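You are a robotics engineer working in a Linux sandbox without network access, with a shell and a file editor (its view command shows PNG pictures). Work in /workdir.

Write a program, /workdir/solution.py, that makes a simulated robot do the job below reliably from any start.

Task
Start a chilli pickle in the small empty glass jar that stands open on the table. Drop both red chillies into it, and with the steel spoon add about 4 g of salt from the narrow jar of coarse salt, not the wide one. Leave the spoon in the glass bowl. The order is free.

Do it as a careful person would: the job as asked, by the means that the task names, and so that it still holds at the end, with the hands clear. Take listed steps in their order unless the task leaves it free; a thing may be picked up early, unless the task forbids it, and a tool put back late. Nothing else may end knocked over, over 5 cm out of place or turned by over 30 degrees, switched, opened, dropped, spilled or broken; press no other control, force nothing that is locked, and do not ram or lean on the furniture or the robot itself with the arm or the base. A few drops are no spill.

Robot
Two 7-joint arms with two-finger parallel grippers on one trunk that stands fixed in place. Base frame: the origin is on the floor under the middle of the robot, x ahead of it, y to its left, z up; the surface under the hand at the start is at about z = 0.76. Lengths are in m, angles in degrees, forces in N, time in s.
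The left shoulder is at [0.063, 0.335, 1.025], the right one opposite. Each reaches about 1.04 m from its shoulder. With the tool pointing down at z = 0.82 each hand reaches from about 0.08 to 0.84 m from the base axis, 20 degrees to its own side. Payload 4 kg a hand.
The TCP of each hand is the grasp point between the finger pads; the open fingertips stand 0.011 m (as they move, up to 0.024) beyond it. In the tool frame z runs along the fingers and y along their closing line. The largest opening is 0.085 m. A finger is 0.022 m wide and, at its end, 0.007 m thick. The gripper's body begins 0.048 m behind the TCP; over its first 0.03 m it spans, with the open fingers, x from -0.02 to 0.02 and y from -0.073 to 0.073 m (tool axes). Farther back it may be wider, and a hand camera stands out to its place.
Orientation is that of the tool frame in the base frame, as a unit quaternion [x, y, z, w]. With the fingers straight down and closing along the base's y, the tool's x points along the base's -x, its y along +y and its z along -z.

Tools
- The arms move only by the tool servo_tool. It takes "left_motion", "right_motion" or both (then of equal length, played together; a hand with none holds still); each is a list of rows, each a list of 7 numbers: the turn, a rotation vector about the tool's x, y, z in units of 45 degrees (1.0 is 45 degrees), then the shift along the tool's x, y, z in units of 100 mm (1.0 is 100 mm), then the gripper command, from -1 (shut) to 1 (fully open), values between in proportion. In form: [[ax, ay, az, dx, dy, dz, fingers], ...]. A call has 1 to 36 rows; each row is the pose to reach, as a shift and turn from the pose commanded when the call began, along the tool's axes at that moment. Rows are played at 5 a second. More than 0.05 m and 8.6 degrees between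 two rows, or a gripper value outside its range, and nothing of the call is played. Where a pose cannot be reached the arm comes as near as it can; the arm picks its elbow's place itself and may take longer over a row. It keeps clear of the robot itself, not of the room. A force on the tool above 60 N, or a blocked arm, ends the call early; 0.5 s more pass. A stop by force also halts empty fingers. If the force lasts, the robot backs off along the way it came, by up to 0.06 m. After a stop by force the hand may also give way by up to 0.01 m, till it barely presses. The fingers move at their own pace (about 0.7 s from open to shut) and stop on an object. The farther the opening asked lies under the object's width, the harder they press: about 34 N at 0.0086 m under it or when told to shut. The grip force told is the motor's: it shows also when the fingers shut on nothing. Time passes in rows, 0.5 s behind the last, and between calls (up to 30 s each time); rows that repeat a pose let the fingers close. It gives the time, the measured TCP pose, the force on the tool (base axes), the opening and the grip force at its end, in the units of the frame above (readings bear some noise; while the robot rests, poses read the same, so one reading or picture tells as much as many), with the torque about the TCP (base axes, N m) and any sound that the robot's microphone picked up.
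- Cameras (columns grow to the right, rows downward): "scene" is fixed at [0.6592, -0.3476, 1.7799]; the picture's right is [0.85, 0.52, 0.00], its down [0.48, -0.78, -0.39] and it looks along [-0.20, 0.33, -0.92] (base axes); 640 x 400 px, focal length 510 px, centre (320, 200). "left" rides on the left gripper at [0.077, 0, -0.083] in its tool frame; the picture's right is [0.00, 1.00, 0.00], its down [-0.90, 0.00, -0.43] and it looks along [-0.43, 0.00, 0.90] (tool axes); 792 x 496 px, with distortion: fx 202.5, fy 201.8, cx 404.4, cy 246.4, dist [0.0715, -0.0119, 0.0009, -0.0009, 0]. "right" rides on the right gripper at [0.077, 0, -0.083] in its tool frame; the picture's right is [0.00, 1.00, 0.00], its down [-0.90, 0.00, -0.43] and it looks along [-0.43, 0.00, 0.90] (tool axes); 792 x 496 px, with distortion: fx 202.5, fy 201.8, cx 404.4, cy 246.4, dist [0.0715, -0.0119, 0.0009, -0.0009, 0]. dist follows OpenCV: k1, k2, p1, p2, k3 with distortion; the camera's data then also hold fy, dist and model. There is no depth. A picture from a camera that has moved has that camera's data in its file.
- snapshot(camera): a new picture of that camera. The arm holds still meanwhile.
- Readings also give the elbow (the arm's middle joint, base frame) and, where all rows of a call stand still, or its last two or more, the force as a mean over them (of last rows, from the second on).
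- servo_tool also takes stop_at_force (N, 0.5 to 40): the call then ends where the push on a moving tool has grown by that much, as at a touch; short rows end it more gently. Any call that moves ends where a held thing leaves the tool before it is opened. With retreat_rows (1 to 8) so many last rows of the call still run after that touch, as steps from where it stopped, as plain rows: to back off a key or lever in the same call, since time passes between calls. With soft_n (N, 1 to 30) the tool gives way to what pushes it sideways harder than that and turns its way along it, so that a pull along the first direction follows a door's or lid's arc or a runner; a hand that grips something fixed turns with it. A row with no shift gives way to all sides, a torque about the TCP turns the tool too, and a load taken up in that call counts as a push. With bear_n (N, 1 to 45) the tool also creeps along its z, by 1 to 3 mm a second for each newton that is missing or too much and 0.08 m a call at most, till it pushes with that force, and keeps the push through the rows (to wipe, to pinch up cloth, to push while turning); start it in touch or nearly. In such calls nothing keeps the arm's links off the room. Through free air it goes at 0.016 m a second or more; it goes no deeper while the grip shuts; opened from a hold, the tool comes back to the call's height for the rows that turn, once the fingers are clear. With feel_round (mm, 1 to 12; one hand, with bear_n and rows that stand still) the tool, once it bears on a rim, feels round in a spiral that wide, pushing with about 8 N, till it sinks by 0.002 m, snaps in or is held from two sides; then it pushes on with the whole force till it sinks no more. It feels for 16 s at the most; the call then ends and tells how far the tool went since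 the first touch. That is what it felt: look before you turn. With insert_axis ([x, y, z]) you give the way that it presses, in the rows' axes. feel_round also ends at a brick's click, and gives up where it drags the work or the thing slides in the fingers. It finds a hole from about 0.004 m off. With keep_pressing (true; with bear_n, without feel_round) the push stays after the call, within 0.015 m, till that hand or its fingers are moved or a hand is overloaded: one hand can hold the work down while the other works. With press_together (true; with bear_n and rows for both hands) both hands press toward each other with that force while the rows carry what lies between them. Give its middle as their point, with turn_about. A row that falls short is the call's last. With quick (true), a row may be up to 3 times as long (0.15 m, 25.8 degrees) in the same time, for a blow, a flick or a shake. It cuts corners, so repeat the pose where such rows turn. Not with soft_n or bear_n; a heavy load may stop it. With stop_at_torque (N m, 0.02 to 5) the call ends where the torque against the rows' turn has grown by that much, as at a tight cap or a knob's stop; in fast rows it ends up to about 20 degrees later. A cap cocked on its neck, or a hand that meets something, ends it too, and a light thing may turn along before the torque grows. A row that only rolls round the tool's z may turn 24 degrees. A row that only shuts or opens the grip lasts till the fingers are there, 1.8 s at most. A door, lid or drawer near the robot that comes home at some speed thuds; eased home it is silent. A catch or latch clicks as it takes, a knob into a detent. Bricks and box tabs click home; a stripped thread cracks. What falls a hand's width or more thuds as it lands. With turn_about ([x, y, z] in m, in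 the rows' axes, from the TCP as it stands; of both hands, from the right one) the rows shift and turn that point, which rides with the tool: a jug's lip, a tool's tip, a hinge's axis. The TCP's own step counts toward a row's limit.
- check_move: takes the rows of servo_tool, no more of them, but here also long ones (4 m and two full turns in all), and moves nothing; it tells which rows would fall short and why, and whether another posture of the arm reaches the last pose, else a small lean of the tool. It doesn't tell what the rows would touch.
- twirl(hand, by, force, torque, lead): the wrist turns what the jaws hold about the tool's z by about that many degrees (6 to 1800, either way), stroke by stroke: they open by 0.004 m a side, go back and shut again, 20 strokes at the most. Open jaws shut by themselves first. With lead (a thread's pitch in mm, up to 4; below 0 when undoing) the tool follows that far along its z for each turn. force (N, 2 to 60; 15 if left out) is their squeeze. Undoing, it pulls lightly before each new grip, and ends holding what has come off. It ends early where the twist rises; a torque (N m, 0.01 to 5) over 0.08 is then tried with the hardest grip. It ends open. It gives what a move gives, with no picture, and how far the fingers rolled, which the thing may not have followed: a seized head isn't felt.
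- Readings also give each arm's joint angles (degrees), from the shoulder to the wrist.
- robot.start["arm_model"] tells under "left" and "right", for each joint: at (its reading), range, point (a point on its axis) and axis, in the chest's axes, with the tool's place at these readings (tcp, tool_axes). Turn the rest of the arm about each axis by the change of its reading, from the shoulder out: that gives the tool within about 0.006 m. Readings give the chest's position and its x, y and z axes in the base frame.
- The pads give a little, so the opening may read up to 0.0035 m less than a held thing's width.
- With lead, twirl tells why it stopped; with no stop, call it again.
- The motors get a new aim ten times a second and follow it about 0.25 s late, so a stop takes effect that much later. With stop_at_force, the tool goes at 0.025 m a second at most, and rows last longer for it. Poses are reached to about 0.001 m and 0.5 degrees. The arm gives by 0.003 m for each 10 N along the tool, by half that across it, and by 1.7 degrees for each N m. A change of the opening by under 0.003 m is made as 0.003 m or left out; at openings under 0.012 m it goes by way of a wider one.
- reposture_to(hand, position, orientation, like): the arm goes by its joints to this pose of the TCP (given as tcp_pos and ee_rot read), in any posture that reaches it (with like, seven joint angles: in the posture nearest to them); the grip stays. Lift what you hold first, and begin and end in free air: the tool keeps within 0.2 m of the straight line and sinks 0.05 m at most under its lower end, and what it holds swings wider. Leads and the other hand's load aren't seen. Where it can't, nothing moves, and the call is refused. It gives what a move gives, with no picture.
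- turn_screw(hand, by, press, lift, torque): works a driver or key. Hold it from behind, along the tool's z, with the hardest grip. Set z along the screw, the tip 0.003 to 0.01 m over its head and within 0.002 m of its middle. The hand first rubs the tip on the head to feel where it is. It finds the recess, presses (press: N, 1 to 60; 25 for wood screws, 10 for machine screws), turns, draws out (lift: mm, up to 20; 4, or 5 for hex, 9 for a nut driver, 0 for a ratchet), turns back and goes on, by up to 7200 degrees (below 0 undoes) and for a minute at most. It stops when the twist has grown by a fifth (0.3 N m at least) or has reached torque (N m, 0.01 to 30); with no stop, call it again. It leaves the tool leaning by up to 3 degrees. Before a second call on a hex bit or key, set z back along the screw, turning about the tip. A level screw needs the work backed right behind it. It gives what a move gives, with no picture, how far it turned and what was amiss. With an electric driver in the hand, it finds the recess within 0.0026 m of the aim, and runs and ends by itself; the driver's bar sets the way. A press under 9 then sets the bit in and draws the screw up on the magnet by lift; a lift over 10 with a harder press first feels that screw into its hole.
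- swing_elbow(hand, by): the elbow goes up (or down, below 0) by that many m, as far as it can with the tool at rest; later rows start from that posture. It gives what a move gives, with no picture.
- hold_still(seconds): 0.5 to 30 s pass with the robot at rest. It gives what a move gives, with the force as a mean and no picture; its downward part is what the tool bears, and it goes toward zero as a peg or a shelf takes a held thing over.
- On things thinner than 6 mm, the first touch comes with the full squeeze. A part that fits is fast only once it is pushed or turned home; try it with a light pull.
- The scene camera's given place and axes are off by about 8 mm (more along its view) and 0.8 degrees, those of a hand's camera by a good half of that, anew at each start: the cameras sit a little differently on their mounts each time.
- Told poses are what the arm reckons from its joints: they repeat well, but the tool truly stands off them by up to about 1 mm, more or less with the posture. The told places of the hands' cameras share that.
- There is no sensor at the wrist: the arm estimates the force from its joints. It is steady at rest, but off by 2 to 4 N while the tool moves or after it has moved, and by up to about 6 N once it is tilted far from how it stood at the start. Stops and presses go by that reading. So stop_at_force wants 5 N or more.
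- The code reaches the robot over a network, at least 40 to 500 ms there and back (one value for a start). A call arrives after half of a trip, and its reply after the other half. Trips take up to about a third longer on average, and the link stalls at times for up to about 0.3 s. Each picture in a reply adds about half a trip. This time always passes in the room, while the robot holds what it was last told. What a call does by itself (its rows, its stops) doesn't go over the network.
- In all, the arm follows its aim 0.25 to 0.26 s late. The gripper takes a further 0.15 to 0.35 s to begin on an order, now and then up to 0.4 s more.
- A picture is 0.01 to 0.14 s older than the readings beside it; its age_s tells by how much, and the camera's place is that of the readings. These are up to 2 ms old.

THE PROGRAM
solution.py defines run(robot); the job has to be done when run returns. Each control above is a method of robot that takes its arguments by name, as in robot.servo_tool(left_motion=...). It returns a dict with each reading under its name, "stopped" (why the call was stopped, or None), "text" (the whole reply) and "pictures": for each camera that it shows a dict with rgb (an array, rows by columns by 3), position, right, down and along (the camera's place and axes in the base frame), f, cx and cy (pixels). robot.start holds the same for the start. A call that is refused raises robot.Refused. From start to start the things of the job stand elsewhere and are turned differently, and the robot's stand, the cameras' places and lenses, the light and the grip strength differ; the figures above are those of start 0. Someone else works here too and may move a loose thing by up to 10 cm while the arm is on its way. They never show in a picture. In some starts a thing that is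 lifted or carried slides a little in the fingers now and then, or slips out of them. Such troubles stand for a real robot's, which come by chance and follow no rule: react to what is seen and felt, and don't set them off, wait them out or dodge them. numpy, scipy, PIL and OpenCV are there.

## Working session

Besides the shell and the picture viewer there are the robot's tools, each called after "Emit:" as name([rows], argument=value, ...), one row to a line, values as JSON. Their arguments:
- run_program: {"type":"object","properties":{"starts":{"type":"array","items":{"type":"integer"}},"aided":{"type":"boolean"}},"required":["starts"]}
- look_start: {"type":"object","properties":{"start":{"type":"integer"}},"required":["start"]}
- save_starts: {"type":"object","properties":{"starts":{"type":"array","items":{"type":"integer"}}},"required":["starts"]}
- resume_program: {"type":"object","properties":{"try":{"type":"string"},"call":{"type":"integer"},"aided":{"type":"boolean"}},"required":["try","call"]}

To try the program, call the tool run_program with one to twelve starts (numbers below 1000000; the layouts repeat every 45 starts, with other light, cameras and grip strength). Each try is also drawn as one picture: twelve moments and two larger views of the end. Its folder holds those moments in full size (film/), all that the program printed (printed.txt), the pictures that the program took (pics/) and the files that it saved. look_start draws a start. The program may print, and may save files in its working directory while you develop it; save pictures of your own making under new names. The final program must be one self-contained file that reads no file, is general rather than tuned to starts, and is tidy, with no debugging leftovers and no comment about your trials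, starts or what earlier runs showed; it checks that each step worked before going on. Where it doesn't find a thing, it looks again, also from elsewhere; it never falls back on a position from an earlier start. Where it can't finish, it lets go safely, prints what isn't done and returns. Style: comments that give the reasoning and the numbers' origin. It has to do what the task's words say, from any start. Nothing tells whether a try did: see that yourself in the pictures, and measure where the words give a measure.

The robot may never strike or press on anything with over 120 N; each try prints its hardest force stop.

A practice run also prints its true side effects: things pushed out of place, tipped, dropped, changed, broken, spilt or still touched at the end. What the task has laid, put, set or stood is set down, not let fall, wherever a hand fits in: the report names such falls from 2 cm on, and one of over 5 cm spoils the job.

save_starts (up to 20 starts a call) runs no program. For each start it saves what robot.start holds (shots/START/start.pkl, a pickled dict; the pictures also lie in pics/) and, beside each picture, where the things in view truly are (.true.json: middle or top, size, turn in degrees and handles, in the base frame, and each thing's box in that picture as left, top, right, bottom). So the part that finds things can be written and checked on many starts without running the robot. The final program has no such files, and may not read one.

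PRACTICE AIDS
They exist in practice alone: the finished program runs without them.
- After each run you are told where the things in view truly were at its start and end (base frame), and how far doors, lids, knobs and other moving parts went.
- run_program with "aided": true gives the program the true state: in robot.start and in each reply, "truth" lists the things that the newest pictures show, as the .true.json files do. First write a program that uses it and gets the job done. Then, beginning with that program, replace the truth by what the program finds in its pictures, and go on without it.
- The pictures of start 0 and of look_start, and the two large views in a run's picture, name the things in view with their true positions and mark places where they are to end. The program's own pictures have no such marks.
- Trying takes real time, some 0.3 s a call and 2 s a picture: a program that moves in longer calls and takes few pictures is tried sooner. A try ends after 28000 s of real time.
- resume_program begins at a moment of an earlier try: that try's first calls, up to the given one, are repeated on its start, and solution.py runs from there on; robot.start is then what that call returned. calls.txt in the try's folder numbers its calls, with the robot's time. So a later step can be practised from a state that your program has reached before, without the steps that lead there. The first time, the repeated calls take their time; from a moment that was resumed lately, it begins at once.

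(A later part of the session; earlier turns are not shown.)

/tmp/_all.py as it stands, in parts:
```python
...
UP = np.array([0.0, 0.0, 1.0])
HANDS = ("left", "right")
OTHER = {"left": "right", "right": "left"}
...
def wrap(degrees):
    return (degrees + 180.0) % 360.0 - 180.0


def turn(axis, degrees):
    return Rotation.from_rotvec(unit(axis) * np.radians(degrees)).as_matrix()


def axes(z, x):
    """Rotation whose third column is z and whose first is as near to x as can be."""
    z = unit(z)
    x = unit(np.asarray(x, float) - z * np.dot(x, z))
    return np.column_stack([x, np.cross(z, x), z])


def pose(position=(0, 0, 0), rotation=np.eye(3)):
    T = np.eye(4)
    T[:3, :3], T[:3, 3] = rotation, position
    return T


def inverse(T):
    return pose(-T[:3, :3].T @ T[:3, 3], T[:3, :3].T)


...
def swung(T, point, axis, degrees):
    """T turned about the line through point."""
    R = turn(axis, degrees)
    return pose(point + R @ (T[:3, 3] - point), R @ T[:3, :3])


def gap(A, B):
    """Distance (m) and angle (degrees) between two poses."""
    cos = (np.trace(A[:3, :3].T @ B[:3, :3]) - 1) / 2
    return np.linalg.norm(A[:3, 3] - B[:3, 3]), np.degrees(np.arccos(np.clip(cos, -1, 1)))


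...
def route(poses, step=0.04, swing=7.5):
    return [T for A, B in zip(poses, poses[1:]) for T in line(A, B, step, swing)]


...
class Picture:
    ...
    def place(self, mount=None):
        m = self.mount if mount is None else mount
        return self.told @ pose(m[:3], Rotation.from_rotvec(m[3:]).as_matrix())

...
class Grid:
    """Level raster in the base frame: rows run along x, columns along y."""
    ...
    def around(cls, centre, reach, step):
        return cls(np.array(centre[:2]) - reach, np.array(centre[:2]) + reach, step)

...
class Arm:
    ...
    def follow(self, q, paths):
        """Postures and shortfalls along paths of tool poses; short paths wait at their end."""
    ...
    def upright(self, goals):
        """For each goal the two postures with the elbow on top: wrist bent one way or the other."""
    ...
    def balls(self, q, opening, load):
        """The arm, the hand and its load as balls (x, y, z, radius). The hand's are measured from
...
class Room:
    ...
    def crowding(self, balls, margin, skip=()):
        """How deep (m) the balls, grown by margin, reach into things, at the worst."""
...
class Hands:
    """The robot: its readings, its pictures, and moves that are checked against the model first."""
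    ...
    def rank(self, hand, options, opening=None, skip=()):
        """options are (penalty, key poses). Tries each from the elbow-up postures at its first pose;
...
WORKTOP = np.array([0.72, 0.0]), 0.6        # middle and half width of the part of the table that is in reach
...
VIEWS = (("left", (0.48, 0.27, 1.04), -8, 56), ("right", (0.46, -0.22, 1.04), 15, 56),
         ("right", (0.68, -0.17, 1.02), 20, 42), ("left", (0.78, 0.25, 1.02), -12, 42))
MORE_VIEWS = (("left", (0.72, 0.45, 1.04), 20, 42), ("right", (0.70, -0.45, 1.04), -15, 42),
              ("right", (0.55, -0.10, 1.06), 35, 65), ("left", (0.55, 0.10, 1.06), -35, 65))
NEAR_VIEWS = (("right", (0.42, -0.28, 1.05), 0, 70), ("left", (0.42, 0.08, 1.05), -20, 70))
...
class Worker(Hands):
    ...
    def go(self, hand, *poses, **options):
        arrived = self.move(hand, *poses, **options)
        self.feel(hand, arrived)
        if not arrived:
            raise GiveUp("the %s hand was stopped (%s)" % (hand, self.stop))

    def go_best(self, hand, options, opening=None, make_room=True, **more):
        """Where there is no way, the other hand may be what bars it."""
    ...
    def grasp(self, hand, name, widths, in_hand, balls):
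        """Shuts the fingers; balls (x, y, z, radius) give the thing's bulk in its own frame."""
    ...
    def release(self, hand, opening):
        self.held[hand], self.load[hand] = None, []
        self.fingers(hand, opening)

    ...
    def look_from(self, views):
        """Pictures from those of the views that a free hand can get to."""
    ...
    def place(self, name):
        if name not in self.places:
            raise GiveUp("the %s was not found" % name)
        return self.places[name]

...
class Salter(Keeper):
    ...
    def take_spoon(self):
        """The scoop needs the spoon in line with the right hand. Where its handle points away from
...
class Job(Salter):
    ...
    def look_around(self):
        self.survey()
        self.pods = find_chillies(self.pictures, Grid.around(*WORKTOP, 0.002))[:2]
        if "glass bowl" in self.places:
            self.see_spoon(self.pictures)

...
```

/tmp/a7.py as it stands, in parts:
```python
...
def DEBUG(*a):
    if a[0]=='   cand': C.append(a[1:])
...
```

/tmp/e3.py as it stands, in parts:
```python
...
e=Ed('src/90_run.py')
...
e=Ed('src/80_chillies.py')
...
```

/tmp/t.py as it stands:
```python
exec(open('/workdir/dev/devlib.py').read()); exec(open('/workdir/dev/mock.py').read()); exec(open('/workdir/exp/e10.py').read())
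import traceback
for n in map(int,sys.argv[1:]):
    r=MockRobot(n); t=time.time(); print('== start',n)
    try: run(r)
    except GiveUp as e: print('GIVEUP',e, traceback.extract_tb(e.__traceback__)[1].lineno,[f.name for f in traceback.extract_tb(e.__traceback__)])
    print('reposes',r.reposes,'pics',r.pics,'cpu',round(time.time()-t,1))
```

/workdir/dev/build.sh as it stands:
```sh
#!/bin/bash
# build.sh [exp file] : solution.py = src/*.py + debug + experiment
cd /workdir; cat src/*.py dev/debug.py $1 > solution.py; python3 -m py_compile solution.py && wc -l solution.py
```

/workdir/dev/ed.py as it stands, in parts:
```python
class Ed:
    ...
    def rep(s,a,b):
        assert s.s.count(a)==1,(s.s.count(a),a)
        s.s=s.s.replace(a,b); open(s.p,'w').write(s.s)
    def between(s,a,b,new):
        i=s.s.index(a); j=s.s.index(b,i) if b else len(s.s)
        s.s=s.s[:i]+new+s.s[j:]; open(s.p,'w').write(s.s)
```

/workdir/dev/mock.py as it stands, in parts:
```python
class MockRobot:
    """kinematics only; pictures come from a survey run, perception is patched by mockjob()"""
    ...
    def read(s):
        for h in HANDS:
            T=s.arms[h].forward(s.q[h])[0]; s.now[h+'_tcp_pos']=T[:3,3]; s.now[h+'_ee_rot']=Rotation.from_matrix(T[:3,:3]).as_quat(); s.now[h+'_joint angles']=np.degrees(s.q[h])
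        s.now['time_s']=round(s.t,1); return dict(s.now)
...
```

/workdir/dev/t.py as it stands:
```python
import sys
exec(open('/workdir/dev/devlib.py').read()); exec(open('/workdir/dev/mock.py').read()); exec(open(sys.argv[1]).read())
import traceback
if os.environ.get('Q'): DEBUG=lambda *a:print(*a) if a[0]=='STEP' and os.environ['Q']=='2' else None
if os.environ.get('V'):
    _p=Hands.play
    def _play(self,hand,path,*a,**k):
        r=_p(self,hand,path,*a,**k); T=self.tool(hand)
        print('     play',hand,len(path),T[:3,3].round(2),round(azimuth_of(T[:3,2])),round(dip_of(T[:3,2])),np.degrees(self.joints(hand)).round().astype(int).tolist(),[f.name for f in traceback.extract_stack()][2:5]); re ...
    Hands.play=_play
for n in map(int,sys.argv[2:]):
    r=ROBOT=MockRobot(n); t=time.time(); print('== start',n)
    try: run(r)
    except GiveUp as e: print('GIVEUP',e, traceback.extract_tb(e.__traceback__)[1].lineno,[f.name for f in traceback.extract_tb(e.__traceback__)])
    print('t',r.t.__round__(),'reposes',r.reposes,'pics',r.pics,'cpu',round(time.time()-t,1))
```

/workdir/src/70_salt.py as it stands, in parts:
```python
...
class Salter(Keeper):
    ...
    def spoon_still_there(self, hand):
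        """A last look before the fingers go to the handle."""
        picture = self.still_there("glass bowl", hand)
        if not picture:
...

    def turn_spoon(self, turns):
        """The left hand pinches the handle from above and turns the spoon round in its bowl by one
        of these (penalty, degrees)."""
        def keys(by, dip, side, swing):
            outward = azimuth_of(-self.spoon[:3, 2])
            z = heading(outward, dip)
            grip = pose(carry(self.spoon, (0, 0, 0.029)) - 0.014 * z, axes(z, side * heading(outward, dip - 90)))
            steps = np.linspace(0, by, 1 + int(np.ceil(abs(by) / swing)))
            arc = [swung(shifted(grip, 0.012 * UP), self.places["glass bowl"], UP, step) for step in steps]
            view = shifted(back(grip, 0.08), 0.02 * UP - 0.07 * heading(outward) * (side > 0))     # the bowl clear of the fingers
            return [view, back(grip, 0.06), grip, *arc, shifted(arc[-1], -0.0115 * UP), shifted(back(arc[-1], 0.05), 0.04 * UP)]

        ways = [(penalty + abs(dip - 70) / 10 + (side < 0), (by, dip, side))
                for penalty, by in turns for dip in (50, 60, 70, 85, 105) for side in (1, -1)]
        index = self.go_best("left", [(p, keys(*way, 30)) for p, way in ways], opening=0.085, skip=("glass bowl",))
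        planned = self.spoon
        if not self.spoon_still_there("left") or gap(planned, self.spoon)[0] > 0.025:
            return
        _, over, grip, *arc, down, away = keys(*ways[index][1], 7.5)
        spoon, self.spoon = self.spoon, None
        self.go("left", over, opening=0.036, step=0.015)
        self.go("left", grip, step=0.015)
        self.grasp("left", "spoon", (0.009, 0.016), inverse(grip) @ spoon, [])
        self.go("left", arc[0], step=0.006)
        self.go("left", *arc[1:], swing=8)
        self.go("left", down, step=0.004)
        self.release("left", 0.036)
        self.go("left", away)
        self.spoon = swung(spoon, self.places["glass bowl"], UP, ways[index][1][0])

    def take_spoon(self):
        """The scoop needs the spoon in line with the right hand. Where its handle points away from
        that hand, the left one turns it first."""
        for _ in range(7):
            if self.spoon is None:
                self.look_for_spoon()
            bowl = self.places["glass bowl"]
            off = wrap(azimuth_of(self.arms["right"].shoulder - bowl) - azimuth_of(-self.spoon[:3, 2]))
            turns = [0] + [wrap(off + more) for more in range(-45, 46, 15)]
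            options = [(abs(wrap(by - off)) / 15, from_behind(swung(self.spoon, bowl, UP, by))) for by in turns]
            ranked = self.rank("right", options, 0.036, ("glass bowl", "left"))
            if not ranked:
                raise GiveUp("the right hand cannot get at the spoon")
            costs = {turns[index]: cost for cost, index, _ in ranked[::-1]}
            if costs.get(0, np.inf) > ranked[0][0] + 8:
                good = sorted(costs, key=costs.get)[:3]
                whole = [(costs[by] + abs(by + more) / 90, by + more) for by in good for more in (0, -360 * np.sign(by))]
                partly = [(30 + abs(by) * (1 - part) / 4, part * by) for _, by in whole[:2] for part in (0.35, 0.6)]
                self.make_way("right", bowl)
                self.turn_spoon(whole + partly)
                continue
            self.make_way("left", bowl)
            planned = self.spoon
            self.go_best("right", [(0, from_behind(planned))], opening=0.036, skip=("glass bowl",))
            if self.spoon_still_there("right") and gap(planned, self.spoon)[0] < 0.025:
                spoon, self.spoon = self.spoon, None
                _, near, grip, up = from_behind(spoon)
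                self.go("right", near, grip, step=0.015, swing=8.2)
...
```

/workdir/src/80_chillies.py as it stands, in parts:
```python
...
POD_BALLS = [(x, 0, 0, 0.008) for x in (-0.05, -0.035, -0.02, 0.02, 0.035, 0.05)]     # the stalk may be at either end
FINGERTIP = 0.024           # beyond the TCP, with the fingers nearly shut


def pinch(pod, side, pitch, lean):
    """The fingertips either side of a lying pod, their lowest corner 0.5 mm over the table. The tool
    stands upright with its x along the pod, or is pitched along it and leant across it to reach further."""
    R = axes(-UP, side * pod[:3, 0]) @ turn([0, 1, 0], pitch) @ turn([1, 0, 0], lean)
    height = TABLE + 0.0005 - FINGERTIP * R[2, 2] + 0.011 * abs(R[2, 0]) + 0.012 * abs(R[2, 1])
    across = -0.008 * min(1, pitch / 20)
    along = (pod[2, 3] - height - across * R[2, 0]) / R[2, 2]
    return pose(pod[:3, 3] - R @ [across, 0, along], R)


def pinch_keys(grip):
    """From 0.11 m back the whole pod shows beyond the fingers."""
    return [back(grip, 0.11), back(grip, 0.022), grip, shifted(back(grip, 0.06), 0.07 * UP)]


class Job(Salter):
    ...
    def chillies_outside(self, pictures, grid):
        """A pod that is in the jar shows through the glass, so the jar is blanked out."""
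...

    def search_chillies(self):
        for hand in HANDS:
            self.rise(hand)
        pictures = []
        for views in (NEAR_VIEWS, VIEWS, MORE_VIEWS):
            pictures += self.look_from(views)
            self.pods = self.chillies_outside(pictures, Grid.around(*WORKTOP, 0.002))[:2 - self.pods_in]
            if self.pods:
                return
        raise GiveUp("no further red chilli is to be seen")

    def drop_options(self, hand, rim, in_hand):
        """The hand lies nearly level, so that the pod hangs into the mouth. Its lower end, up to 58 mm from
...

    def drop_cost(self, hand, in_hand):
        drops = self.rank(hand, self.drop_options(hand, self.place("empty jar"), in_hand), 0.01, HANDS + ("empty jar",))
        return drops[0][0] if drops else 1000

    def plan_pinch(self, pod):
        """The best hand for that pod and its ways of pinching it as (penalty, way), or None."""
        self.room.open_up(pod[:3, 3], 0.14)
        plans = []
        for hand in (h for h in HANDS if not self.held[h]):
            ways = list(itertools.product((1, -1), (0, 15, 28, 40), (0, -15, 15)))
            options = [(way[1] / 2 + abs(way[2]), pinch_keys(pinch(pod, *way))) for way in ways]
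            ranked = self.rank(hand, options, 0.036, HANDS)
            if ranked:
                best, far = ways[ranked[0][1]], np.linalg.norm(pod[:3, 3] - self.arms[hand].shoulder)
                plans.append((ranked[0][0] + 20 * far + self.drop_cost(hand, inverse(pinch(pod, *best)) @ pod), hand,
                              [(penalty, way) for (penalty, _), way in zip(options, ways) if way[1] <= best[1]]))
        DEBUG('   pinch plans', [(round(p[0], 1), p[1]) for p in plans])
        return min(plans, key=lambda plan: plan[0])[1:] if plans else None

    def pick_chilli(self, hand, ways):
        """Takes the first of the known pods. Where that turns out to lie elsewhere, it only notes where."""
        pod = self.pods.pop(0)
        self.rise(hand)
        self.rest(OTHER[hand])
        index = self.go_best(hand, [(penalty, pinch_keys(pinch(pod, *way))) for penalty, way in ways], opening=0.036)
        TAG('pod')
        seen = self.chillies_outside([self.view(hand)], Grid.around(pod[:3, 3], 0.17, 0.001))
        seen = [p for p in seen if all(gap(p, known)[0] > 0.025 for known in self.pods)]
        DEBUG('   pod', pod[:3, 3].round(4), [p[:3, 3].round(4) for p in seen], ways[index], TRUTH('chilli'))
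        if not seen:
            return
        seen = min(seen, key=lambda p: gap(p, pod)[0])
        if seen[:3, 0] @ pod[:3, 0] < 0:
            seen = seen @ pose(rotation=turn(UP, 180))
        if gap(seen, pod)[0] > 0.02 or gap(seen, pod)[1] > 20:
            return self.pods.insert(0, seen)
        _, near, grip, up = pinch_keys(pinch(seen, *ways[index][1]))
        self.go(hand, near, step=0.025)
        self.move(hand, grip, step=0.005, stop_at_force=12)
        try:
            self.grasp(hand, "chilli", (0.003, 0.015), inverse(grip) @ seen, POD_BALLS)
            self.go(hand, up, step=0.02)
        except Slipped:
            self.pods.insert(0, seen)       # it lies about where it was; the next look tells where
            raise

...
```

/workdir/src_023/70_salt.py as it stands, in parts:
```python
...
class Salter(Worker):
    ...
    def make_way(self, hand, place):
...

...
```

```bash
cd /workdir && python3 - <<'E'
exec(open('/workdir/dev/ed.py').read()); e=Ed('src/80_chillies.py')
e.rep('''FINGERTIP = 0.024           # beyond the TCP, with the fingers nearly shut


def pinch(pod, side, pitch, lean):
    """The fingertips either side of a lying pod, their lowest corner 0.5 mm over the table. The tool
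    stands upright with its x along the pod, or is pitched along it and leant across it to reach further."""
    R = axes(-UP, side * pod[:3, 0]) @ turn([0, 1, 0], pitch) @ turn([1, 0, 0], lean)''','''FINGERTIP = 0.024           # beyond the TCP, with the fingers nearly shut
# Twist, pitch and lean of a pinch: the usual ones reach 0.85 m from the shoulder, the stretched ones 0.98 m.
# Twisted by 40 degrees, a pod still lies 3 mm clear of each finger, and turns into line as they shut.
PINCHES = (list(itertools.product((0, 180), (0, 15, 28, 40), (0, -15, 15))),
           list(itertools.product((0, 22, -22, 40, -40, 180, 158, -158, 140, -140), (40, 52, 62), (0, -15, 15))))


def pinch(pod, twist, pitch, lean):
    """The fingertips either side of a lying pod, their lowest corner 0.5 mm over the table. The tool
    stands upright with its x along the pod, or is pitched along it and leant across it to reach further."""
    R = axes(-UP, turn(UP, twist) @ pod[:3, 0]) @ turn([0, 1, 0], pitch) @ turn([1, 0, 0], lean)''')
e.rep('''def pinch_keys(grip):''','''def pinched(pod, way):
    """The pod's pose in the hand."""
    return inverse(pinch(pod, *way)) @ pod @ pose(rotation=turn(UP, way[0]))


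def pinch_keys(grip):''')
e.between('''        plans = []
        for hand in (h for h in HANDS if not self.held[h]):
            ways = list''','''    def pick_chilli(''','''        for ways in PINCHES:
            options = [(abs(wrap(2 * way[0])) / 6 + way[1] / 2 + abs(way[2]), pinch_keys(pinch(pod, *way))) for way in ways]
            plans = []
            for hand in HANDS:
                ranked = not self.held[hand] and self.rank(hand, options, 0.036, HANDS)
                if ranked:
                    best, far = ways[ranked[0][1]], np.linalg.norm(pod[:3, 3] - self.arms[hand].shoulder)
                    plans.append((ranked[0][0] + 20 * far + self.drop_cost(hand, pinched(pod, best)), hand,
                                  [(penalty, way) for (penalty, _), way in zip(options, ways) if way[1] <= best[1]]))
            DEBUG('   pinch plans', [(round(p[0], 1), p[1]) for p in plans])
            if plans:
                return min(plans, key=lambda plan: plan[0])[1:]

''')
e.rep('''inverse(grip) @ seen, POD_BALLS)''','''pinched(seen, ways[index][1]), POD_BALLS)''')
E
python3 - <<'E'
exec(open('/workdir/dev/ed.py').read()); e=Ed('/workdir/src/80_chillies.py')
e.rep('''    def drop_cost(self, hand, in_hand):
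        drops = self.rank(hand, self.drop_options(hand, self.place("empty jar"), in_hand), 0.01, HANDS + ("empty jar",))''','''    def drop_cost(self, hand, in_hand):
        options = self.drop_options(hand, self.place("empty jar"), in_hand)
        drops = options and self.rank(hand, options, 0.01, HANDS + ("empty jar",))''')
E
Q=2 python3 dev/t.py exp/none.py 16 25 18 1 2>&1 | cut -c1-200
```

```text
== start 16
STEP look over the table 18.0 None
STEP stand the pickle jar on clean cloth 60.3 None
Trying again: the left hand has no clear way to the place.
Trying again: the left hand has no clear way to the place.
STEP add the salt 64.4 the left hand has no clear way to the place
STEP put the salt jar back 64.4 None
STEP leave the spoon in the glass bowl 64.4 None
STEP keep the pickle jar still 64.4 None
Trying again: no further red chilli is to be seen.
Trying again: no further red chilli is to be seen.
STEP drop both red chillies in 145.0 no further red chilli is to be seen
STEP leave the salt jar in its place 152.7 None
STEP leave the pickle jar in its place 160.6 None
Trying again: the left hand has no clear way to the place.
Trying again: the left hand has no clear way to the place.
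STEP add the salt 163.7 the left hand has no clear way to the place
STEP put the salt jar back 163.7 None
STEP leave the spoon in the glass bowl 163.7 None
STEP keep the pickle jar still 163.7 None
Trying again: no further red chilli is to be seen.
Trying again: no further red chilli is to be seen.
STEP drop both red chillies in 244.5 no further red chilli is to be seen
STEP leave the salt jar in its place 252.2 None
STEP leave the pickle jar in its place 260.1 None
STEP clear the hands 260.1 None
Not done: add the salt (the left hand has no clear way to the place).
Not done: drop both red chillies in (no further red chilli is to be seen).
In the jar: about 0.0 g of salt and 0 red chillies.
t 261 reposes 0 pics 91 cpu 12.7
== start 25
STEP look over the table 18.4 None
STEP stand the pickle jar on clean cloth 55.6 None
Trying again: the left hand has no clear way to the place.
Trying again: the left hand has no clear way to the place.
STEP add the salt 59.9 the left hand has no clear way to the place
STEP put the salt jar back 59.9 None
STEP leave the spoon in the glass bowl 59.9 None
STEP keep the pickle jar still 59.9 None
Trying again: 1 out of reach.
Trying again: 1 out of reach.
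STEP drop both red chillies in 59.9 1 out of reach
STEP leave the salt jar in its place 66.0 None
STEP leave the pickle jar in its place 74.5 None
Trying again: the left hand has no clear way to the place.
Trying again: the left hand has no clear way to the place.
STEP add the salt 78.6 the left hand has no clear way to the place
STEP put the salt jar back 78.6 None
STEP leave the spoon in the glass bowl 78.6 None
STEP keep the pickle jar still 78.6 None
Trying again: 1 out of reach.
Trying again: 1 out of reach.
STEP drop both red chillies in 78.6 1 out of reach
STEP leave the salt jar in its place 84.5 None
STEP leave the pickle jar in its place 93.0 None
STEP clear the hands 93.0 None
Not done: add the salt (the left hand has no clear way to the place).
Not done: drop both red chillies in (1 out of reach).
In the jar: about 0.0 g of salt and 0 red chillies.
t 93 reposes 0 pics 29 cpu 9.5
== start 18
STEP look over the table 16.6 None
STEP stand the pickle jar on clean cloth 58.5 None
STEP add the salt 224.6 None
STEP put the salt jar back 249.9 None
STEP leave the spoon in the glass bowl 272.1 None
STEP keep the pickle jar still 272.1 None
STEP drop both red chillies in 331.8 None
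STEP leave the salt jar in its place 339.9 None
STEP leave the pickle jar in its place 351.1 None
STEP clear the hands 351.1 None
In the jar: about 4.0 g of salt and 2 red chillies.
t 351 reposes 0 pics 60 cpu 10.4
== start 1
STEP look over the table 16.2 None
STEP stand the pickle jar on clean cloth 68.1 None
STEP add the salt 196.3 None
STEP put the salt jar back 219.4 None
STEP leave the spoon in the glass bowl 237.6 None
STEP keep the pickle jar still 237.6 None
STEP drop both red chillies in 293.5 None
STEP leave the salt jar in its place 300.4 None
STEP leave the pickle jar in its place 307.3 None
STEP clear the hands 307.3 None
In the jar: about 4.0 g of salt and 2 red chillies.
t 308 reposes 0 pics 65 cpu 8.8Traceback (most recent call last):
  File "<stdin>", line 1, in <module>
  File "<string>", line 2, in __init__
FileNotFoundError: [Errno 2] No such file or directory: '/workdir//workdir/src/80_chillies.py'
```

```bash
cd /workdir && python3 - <<'E'
exec(open('/workdir/dev/ed.py').read()); e=Ed('src/80_chillies.py')
e.rep('''    def drop_cost(self, hand, in_hand):
        drops = self.rank(hand, self.drop_options(hand, self.place("empty jar"), in_hand), 0.01, HANDS + ("empty jar",))''','''    def drop_cost(self, hand, in_hand):
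        options = self.drop_options(hand, self.place("empty jar"), in_hand)
        drops = options and self.rank(hand, options, 0.01, HANDS + ("empty jar",))''')
e.rep('''        for views in (NEAR_VIEWS, VIEWS, MORE_VIEWS):
            pictures += self.look_from(views)
            self.pods = self.chillies_outside(pictures, Grid.around(*WORKTOP, 0.002))[:2 - self.pods_in]''','''        for views, side in ((NEAR_VIEWS, 0.6), (VIEWS, 0.6), (MORE_VIEWS, 0.9)):
            pictures += self.look_from(views)
            self.pods = self.chillies_outside(pictures, Grid((0.12, -side), (1.32, side), 0.002))[:2 - self.pods_in]''')
e=Ed('src/70_salt.py')
e.rep('''        """The left hand pinches the handle from above and turns the spoon round in its bowl by one
        of these (penalty, degrees)."""''','''        """The left hand, or else the right one, pinches the handle from above and turns the spoon round
        in its bowl by one of these (penalty, degrees)."""''')
e.between('''        index = self.go_best("left", [(p, keys(*way, 30))''','''        self.spoon = swung(spoon, self.places["glass bowl"], UP, ways''','''        options = [(penalty, keys(*way, 30)) for penalty, way in ways]
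        hand = "left" if self.rank("left", options, 0.085, ("glass bowl", "right")) else "right"
        self.make_way(OTHER[hand], self.places["glass bowl"])
        index = self.go_best(hand, options, opening=0.085, skip=("glass bowl",))
        planned = self.spoon
        if not self.spoon_still_there(hand) or gap(planned, self.spoon)[0] > 0.025:
            return
        _, over, grip, *arc, down, away = keys(*ways[index][1], 7.5)
        spoon, self.spoon = self.spoon, None
        self.go(hand, over, opening=0.036, step=0.015)
        self.go(hand, grip, step=0.015)
        self.grasp(hand, "spoon", (0.009, 0.016), inverse(grip) @ spoon, [])
        self.go(hand, arc[0], step=0.006)
        self.go(hand, *arc[1:], swing=8)
        self.go(hand, down, step=0.004)
        self.release(hand, 0.036)
        self.go(hand, away)
''')
e.rep('''                self.make_way("right", bowl)
                self.turn_spoon''','''                self.turn_spoon''')
e.rep('''Where its handle points away from
        that hand, the left one turns it first."""''','''Where its handle points away from
        that hand, it is turned first."""''')
E
Q=2 python3 dev/t.py exp/none.py 16 25 2>&1 | cut -c1-200
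```

```text
== start 16
STEP look over the table 18.0 None
STEP stand the pickle jar on clean cloth 60.3 None
Trying again: the right hand has no clear way to the place.
Trying again: the right hand has no clear way to the place.
STEP add the salt 63.0 the right hand has no clear way to the place
STEP put the salt jar back 63.0 None
STEP leave the spoon in the glass bowl 63.0 None
STEP keep the pickle jar still 63.0 None
Trying again: 1 out of reach.
Trying again: 1 out of reach.
STEP drop both red chillies in 152.2 1 out of reach
STEP leave the salt jar in its place 160.3 None
STEP leave the pickle jar in its place 167.2 None
Trying again: the right hand has no clear way to the place.
Trying again: the right hand has no clear way to the place.
STEP add the salt 170.5 the right hand has no clear way to the place
STEP put the salt jar back 170.5 None
STEP leave the spoon in the glass bowl 170.5 None
STEP keep the pickle jar still 170.5 None
Trying again: 1 out of reach.
Trying again: 1 out of reach.
STEP drop both red chillies in 170.5 1 out of reach
STEP leave the salt jar in its place 178.2 None
STEP leave the pickle jar in its place 184.5 None
STEP clear the hands 184.5 None
Not done: add the salt (the right hand has no clear way to the place).
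Not done: drop both red chillies in (1 out of reach).
In the jar: about 0.0 g of salt and 1 red chillies.
t 185 reposes 0 pics 46 cpu 17.0
== start 25
STEP look over the table 18.4 None
STEP stand the pickle jar on clean cloth 55.6 None
Trying again: the right hand has no clear way to the place.
Trying again: the right hand has no clear way to the place.
STEP add the salt 58.3 the right hand has no clear way to the place
STEP put the salt jar back 58.3 None
STEP leave the spoon in the glass bowl 58.3 None
STEP keep the pickle jar still 58.3 None
Trying again: 1 out of reach.
Trying again: 1 out of reach.
STEP drop both red chillies in 58.3 1 out of reach
STEP leave the salt jar in its place 65.2 None
STEP leave the pickle jar in its place 71.9 None
Trying again: the right hand has no clear way to the place.
Trying again: the right hand has no clear way to the place.
STEP add the salt 74.4 the right hand has no clear way to the place
STEP put the salt jar back 74.4 None
STEP leave the spoon in the glass bowl 74.4 None
STEP keep the pickle jar still 74.4 None
Trying again: 1 out of reach.
Trying again: 1 out of reach.
STEP drop both red chillies in 74.4 1 out of reach
STEP leave the salt jar in its place 81.3 None
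STEP leave the pickle jar in its place 87.6 None
STEP clear the hands 87.6 None
Not done: add the salt (the right hand has no clear way to the place).
Not done: drop both red chillies in (1 out of reach).
In the jar: about 0.0 g of salt and 0 red chillies.
t 88 reposes 0 pics 29 cpu 13.6
```

```bash
cd /workdir && cat > /tmp/p2.py <<'E'
exec(open('/workdir/dev/devlib.py').read()); exec(open('/workdir/dev/mock.py').read()); DEBUG=lambda *a:None
import traceback
for n in (16,25):
    ROBOT=MockRobot(n); j=Job(ROBOT); j.look_around()
    _rank=Hands.rank
    def rank(s,hand,options,opening=None,skip=()):
        r=_rank(s,hand,options,opening,skip)
        arm=s.arms[hand]; starts=arm.upright([keys[0] for _, keys in options]); paths=[[keys[0]] + route(keys, 0.04, 12) for _, keys in options for _ in range(2)]
        q,sh=arm.follow(starts,paths); deep=s.room.crowding(arm.balls(q,opening or 0.085,[]),0.012,skip).max((1,2))
        ok=sh.max(1)<0.003
        print(hand,len(options),'ranked',len(r),'reachable',ok.sum(),'min short',sh.max(1).min().round(4),'deep of reachable',np.sort(deep[ok])[:5].round(4),[f.name for f in traceback.extract_stack()][-4:-1])
        return r
    Hands.rank=rank
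    try: j.take_spoon()
    except GiveUp as e: print(e)
    Hands.rank=_rank
E
python3 /tmp/p2.py
```

```text
right 8 ranked 10 reachable 10 min short 0.0 deep of reachable [0. 0. 0. 0. 0.] ['<module>', 'take_spoon']
left 100 ranked 0 reachable 0 min short 0.6033 deep of reachable [] ['<module>', 'take_spoon', 'turn_spoon']
right 100 ranked 0 reachable 0 min short 0.3599 deep of reachable [] ['turn_spoon', 'go_best', 'reach']
left 1 ranked 1 reachable 1 min short 0.0 deep of reachable [0.] ['rest', 'go_best', 'reach']
right 100 ranked 0 reachable 0 min short 0.3599 deep of reachable [] ['go_best', 'go_best', 'reach']
the right hand has no clear way to the place
right 8 ranked 10 reachable 10 min short 0.0 deep of reachable [0. 0. 0. 0. 0.] ['<module>', 'take_spoon']
left 100 ranked 0 reachable 0 min short 0.5024 deep of reachable [] ['<module>', 'take_spoon', 'turn_spoon']
right 100 ranked 0 reachable 0 min short 0.4155 deep of reachable [] ['turn_spoon', 'go_best', 'reach']
left 1 ranked 1 reachable 1 min short 0.0 deep of reachable [0.] ['rest', 'go_best', 'reach']
right 100 ranked 0 reachable 0 min short 0.4155 deep of reachable [] ['go_best', 'go_best', 'reach']
the right hand has no clear way to the place
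```

```bash
cd /workdir && python3 - <<'E'
exec(open('/workdir/dev/ed.py').read()); e=Ed('src/70_salt.py')
e.rep('for dip in (50, 60, 70, 85, 105) for side','for dip in (50, 60, 70, 85, 105, 125, 145) for side')
e.rep('''        """The left hand, or else the right one, pinches the handle from above and turns the spoon round
        in its bowl by one of these (penalty, degrees)."""''','''        """The left hand, or else the right one, pinches the handle by its edges and turns the spoon round in its
        bowl by one of these (penalty, degrees). It comes from above, or from behind where the bowl is far."""''')
E
python3 /tmp/p2.py | head -20;  Q=2 python3 dev/t.py exp/none.py 16 25 2>&1 | cut -c1-200
```

```text
right 8 ranked 10 reachable 10 min short 0.0 deep of reachable [0. 0. 0. 0. 0.] ['<module>', 'take_spoon']
left 140 ranked 0 reachable 0 min short 0.1358 deep of reachable [] ['<module>', 'take_spoon', 'turn_spoon']
right 140 ranked 0 reachable 0 min short 0.3599 deep of reachable [] ['turn_spoon', 'go_best', 'reach']
left 1 ranked 1 reachable 1 min short 0.0 deep of reachable [0.] ['rest', 'go_best', 'reach']
right 140 ranked 0 reachable 0 min short 0.3599 deep of reachable [] ['go_best', 'go_best', 'reach']
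the right hand has no clear way to the place
right 8 ranked 10 reachable 10 min short 0.0 deep of reachable [0. 0. 0. 0. 0.] ['<module>', 'take_spoon']
left 140 ranked 3 reachable 3 min short 0.0006 deep of reachable [0.    0.    0.012] ['<module>', 'take_spoon', 'turn_spoon']
right 1 ranked 2 reachable 2 min short 0.0 deep of reachable [0. 0.] ['rest', 'go_best', 'reach']
left 140 ranked 1 reachable 3 min short 0.0006 deep of reachable [0.    0.    0.012] ['turn_spoon', 'go_best', 'reach']
right 8 ranked 11 reachable 11 min short 0.0 deep of reachable [0. 0. 0. 0. 0.] ['<module>', 'take_spoon']
left 1 ranked 1 reachable 1 min short 0.0 deep of reachable [0.] ['rest', 'go_best', 'reach']
right 1 ranked 1 reachable 1 min short 0.0 deep of reachable [0.] ['take_spoon', 'go_best', 'reach']
== start 16
STEP look over the table 18.0 None
STEP stand the pickle jar on clean cloth 60.3 None
Trying again: the right hand has no clear way to the place.
Trying again: the right hand has no clear way to the place.
STEP add the salt 63.0 the right hand has no clear way to the place
STEP put the salt jar back 63.0 None
STEP leave the spoon in the glass bowl 63.0 None
STEP keep the pickle jar still 63.0 None
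Trying again: 1 out of reach.
Trying again: 1 out of reach.
STEP drop both red chillies in 152.2 1 out of reach
STEP leave the salt jar in its place 160.3 None
STEP leave the pickle jar in its place 167.2 None
Trying again: the right hand has no clear way to the place.
Trying again: the right hand has no clear way to the place.
STEP add the salt 170.5 the right hand has no clear way to the place
STEP put the salt jar back 170.5 None
STEP leave the spoon in the glass bowl 170.5 None
STEP keep the pickle jar still 170.5 None
Trying again: 1 out of reach.
Trying again: 1 out of reach.
STEP drop both red chillies in 170.5 1 out of reach
STEP leave the salt jar in its place 178.2 None
STEP leave the pickle jar in its place 184.5 None
STEP clear the hands 184.5 None
Not done: add the salt (the right hand has no clear way to the place).
Not done: drop both red chillies in (1 out of reach).
In the jar: about 0.0 g of salt and 1 red chillies.
t 185 reposes 0 pics 46 cpu 20.3
== start 25
STEP look over the table 18.4 None
STEP stand the pickle jar on clean cloth 55.6 None
STEP add the salt 211.4 None
STEP put the salt jar back 236.1 None
STEP leave the spoon in the glass bowl 254.3 None
STEP keep the pickle jar still 254.3 None
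Trying again: 1 out of reach.
Trying again: 1 out of reach.
STEP drop both red chillies in 254.3 1 out of reach
STEP leave the salt jar in its place 261.6 None
STEP leave the pickle jar in its place 274.4 None
Trying again: 1 out of reach.
Trying again: 1 out of reach.
STEP drop both red chillies in 274.4 1 out of reach
STEP leave the salt jar in its place 280.7 None
STEP leave the pickle jar in its place 287.0 None
STEP clear the hands 287.0 None
Not done: drop both red chillies in (1 out of reach).
In the jar: about 4.0 g of salt and 0 red chillies.
t 287 reposes 1 pics 57 cpu 11.7
```

```bash
cd /workdir && (Q=1 python3 dev/t.py exp/none.py 0 1 2 3 4 5 6 7 8 9 10 11 12 13 14 > /tmp/m1.txt 2>&1 & Q=1 python3 dev/t.py exp/none.py 15 17 18 19 20 21 22 23 24 26 27 28 29 > /tmp/m2.txt 2>&1; wait); cat /tmp/m1.txt /tmp/m2.txt | grep -v "^In the jar: about 4.0 g of salt and 2" | paste - - | cut -c1-200
```

```text
== start 0	t 306 reposes 1 pics 57 cpu 12.5
== start 1	t 308 reposes 0 pics 65 cpu 12.5
== start 2	t 337 reposes 0 pics 71 cpu 12.3
== start 3	t 288 reposes 0 pics 57 cpu 14.0
== start 4	t 313 reposes 1 pics 59 cpu 14.5
== start 5	t 300 reposes 0 pics 59 cpu 14.4
== start 6	t 310 reposes 0 pics 59 cpu 14.4
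== start 7	t 330 reposes 0 pics 65 cpu 13.9
== start 8	t 313 reposes 1 pics 57 cpu 13.2
== start 9	t 297 reposes 0 pics 57 cpu 13.1
== start 10	t 292 reposes 0 pics 57 cpu 11.1
== start 11	t 299 reposes 0 pics 57 cpu 12.6
== start 12	t 330 reposes 2 pics 59 cpu 9.9
== start 13	t 310 reposes 0 pics 57 cpu 9.3
== start 14	t 309 reposes 0 pics 57 cpu 8.1
== start 15	t 307 reposes 0 pics 59 cpu 12.8
== start 17	t 318 reposes 1 pics 59 cpu 12.8
== start 18	t 351 reposes 0 pics 60 cpu 17.1
== start 19	t 293 reposes 0 pics 57 cpu 12.5
== start 20	t 314 reposes 0 pics 63 cpu 12.8
== start 21	t 270 reposes 0 pics 52 cpu 11.5
== start 22	t 294 reposes 0 pics 57 cpu 12.4
== start 23	t 305 reposes 0 pics 59 cpu 12.4
== start 24	t 270 reposes 0 pics 52 cpu 11.8
== start 26	t 300 reposes 0 pics 57 cpu 10.9
== start 27	t 286 reposes 0 pics 57 cpu 11.2
== start 28	t 294 reposes 0 pics 57 cpu 11.7
== start 29	t 303 reposes 0 pics 59 cpu 12.5
```

```bash
cd /workdir && dev/build.sh exp/none.py && cp -r src src_027
```

```text
2282 solution.py
```

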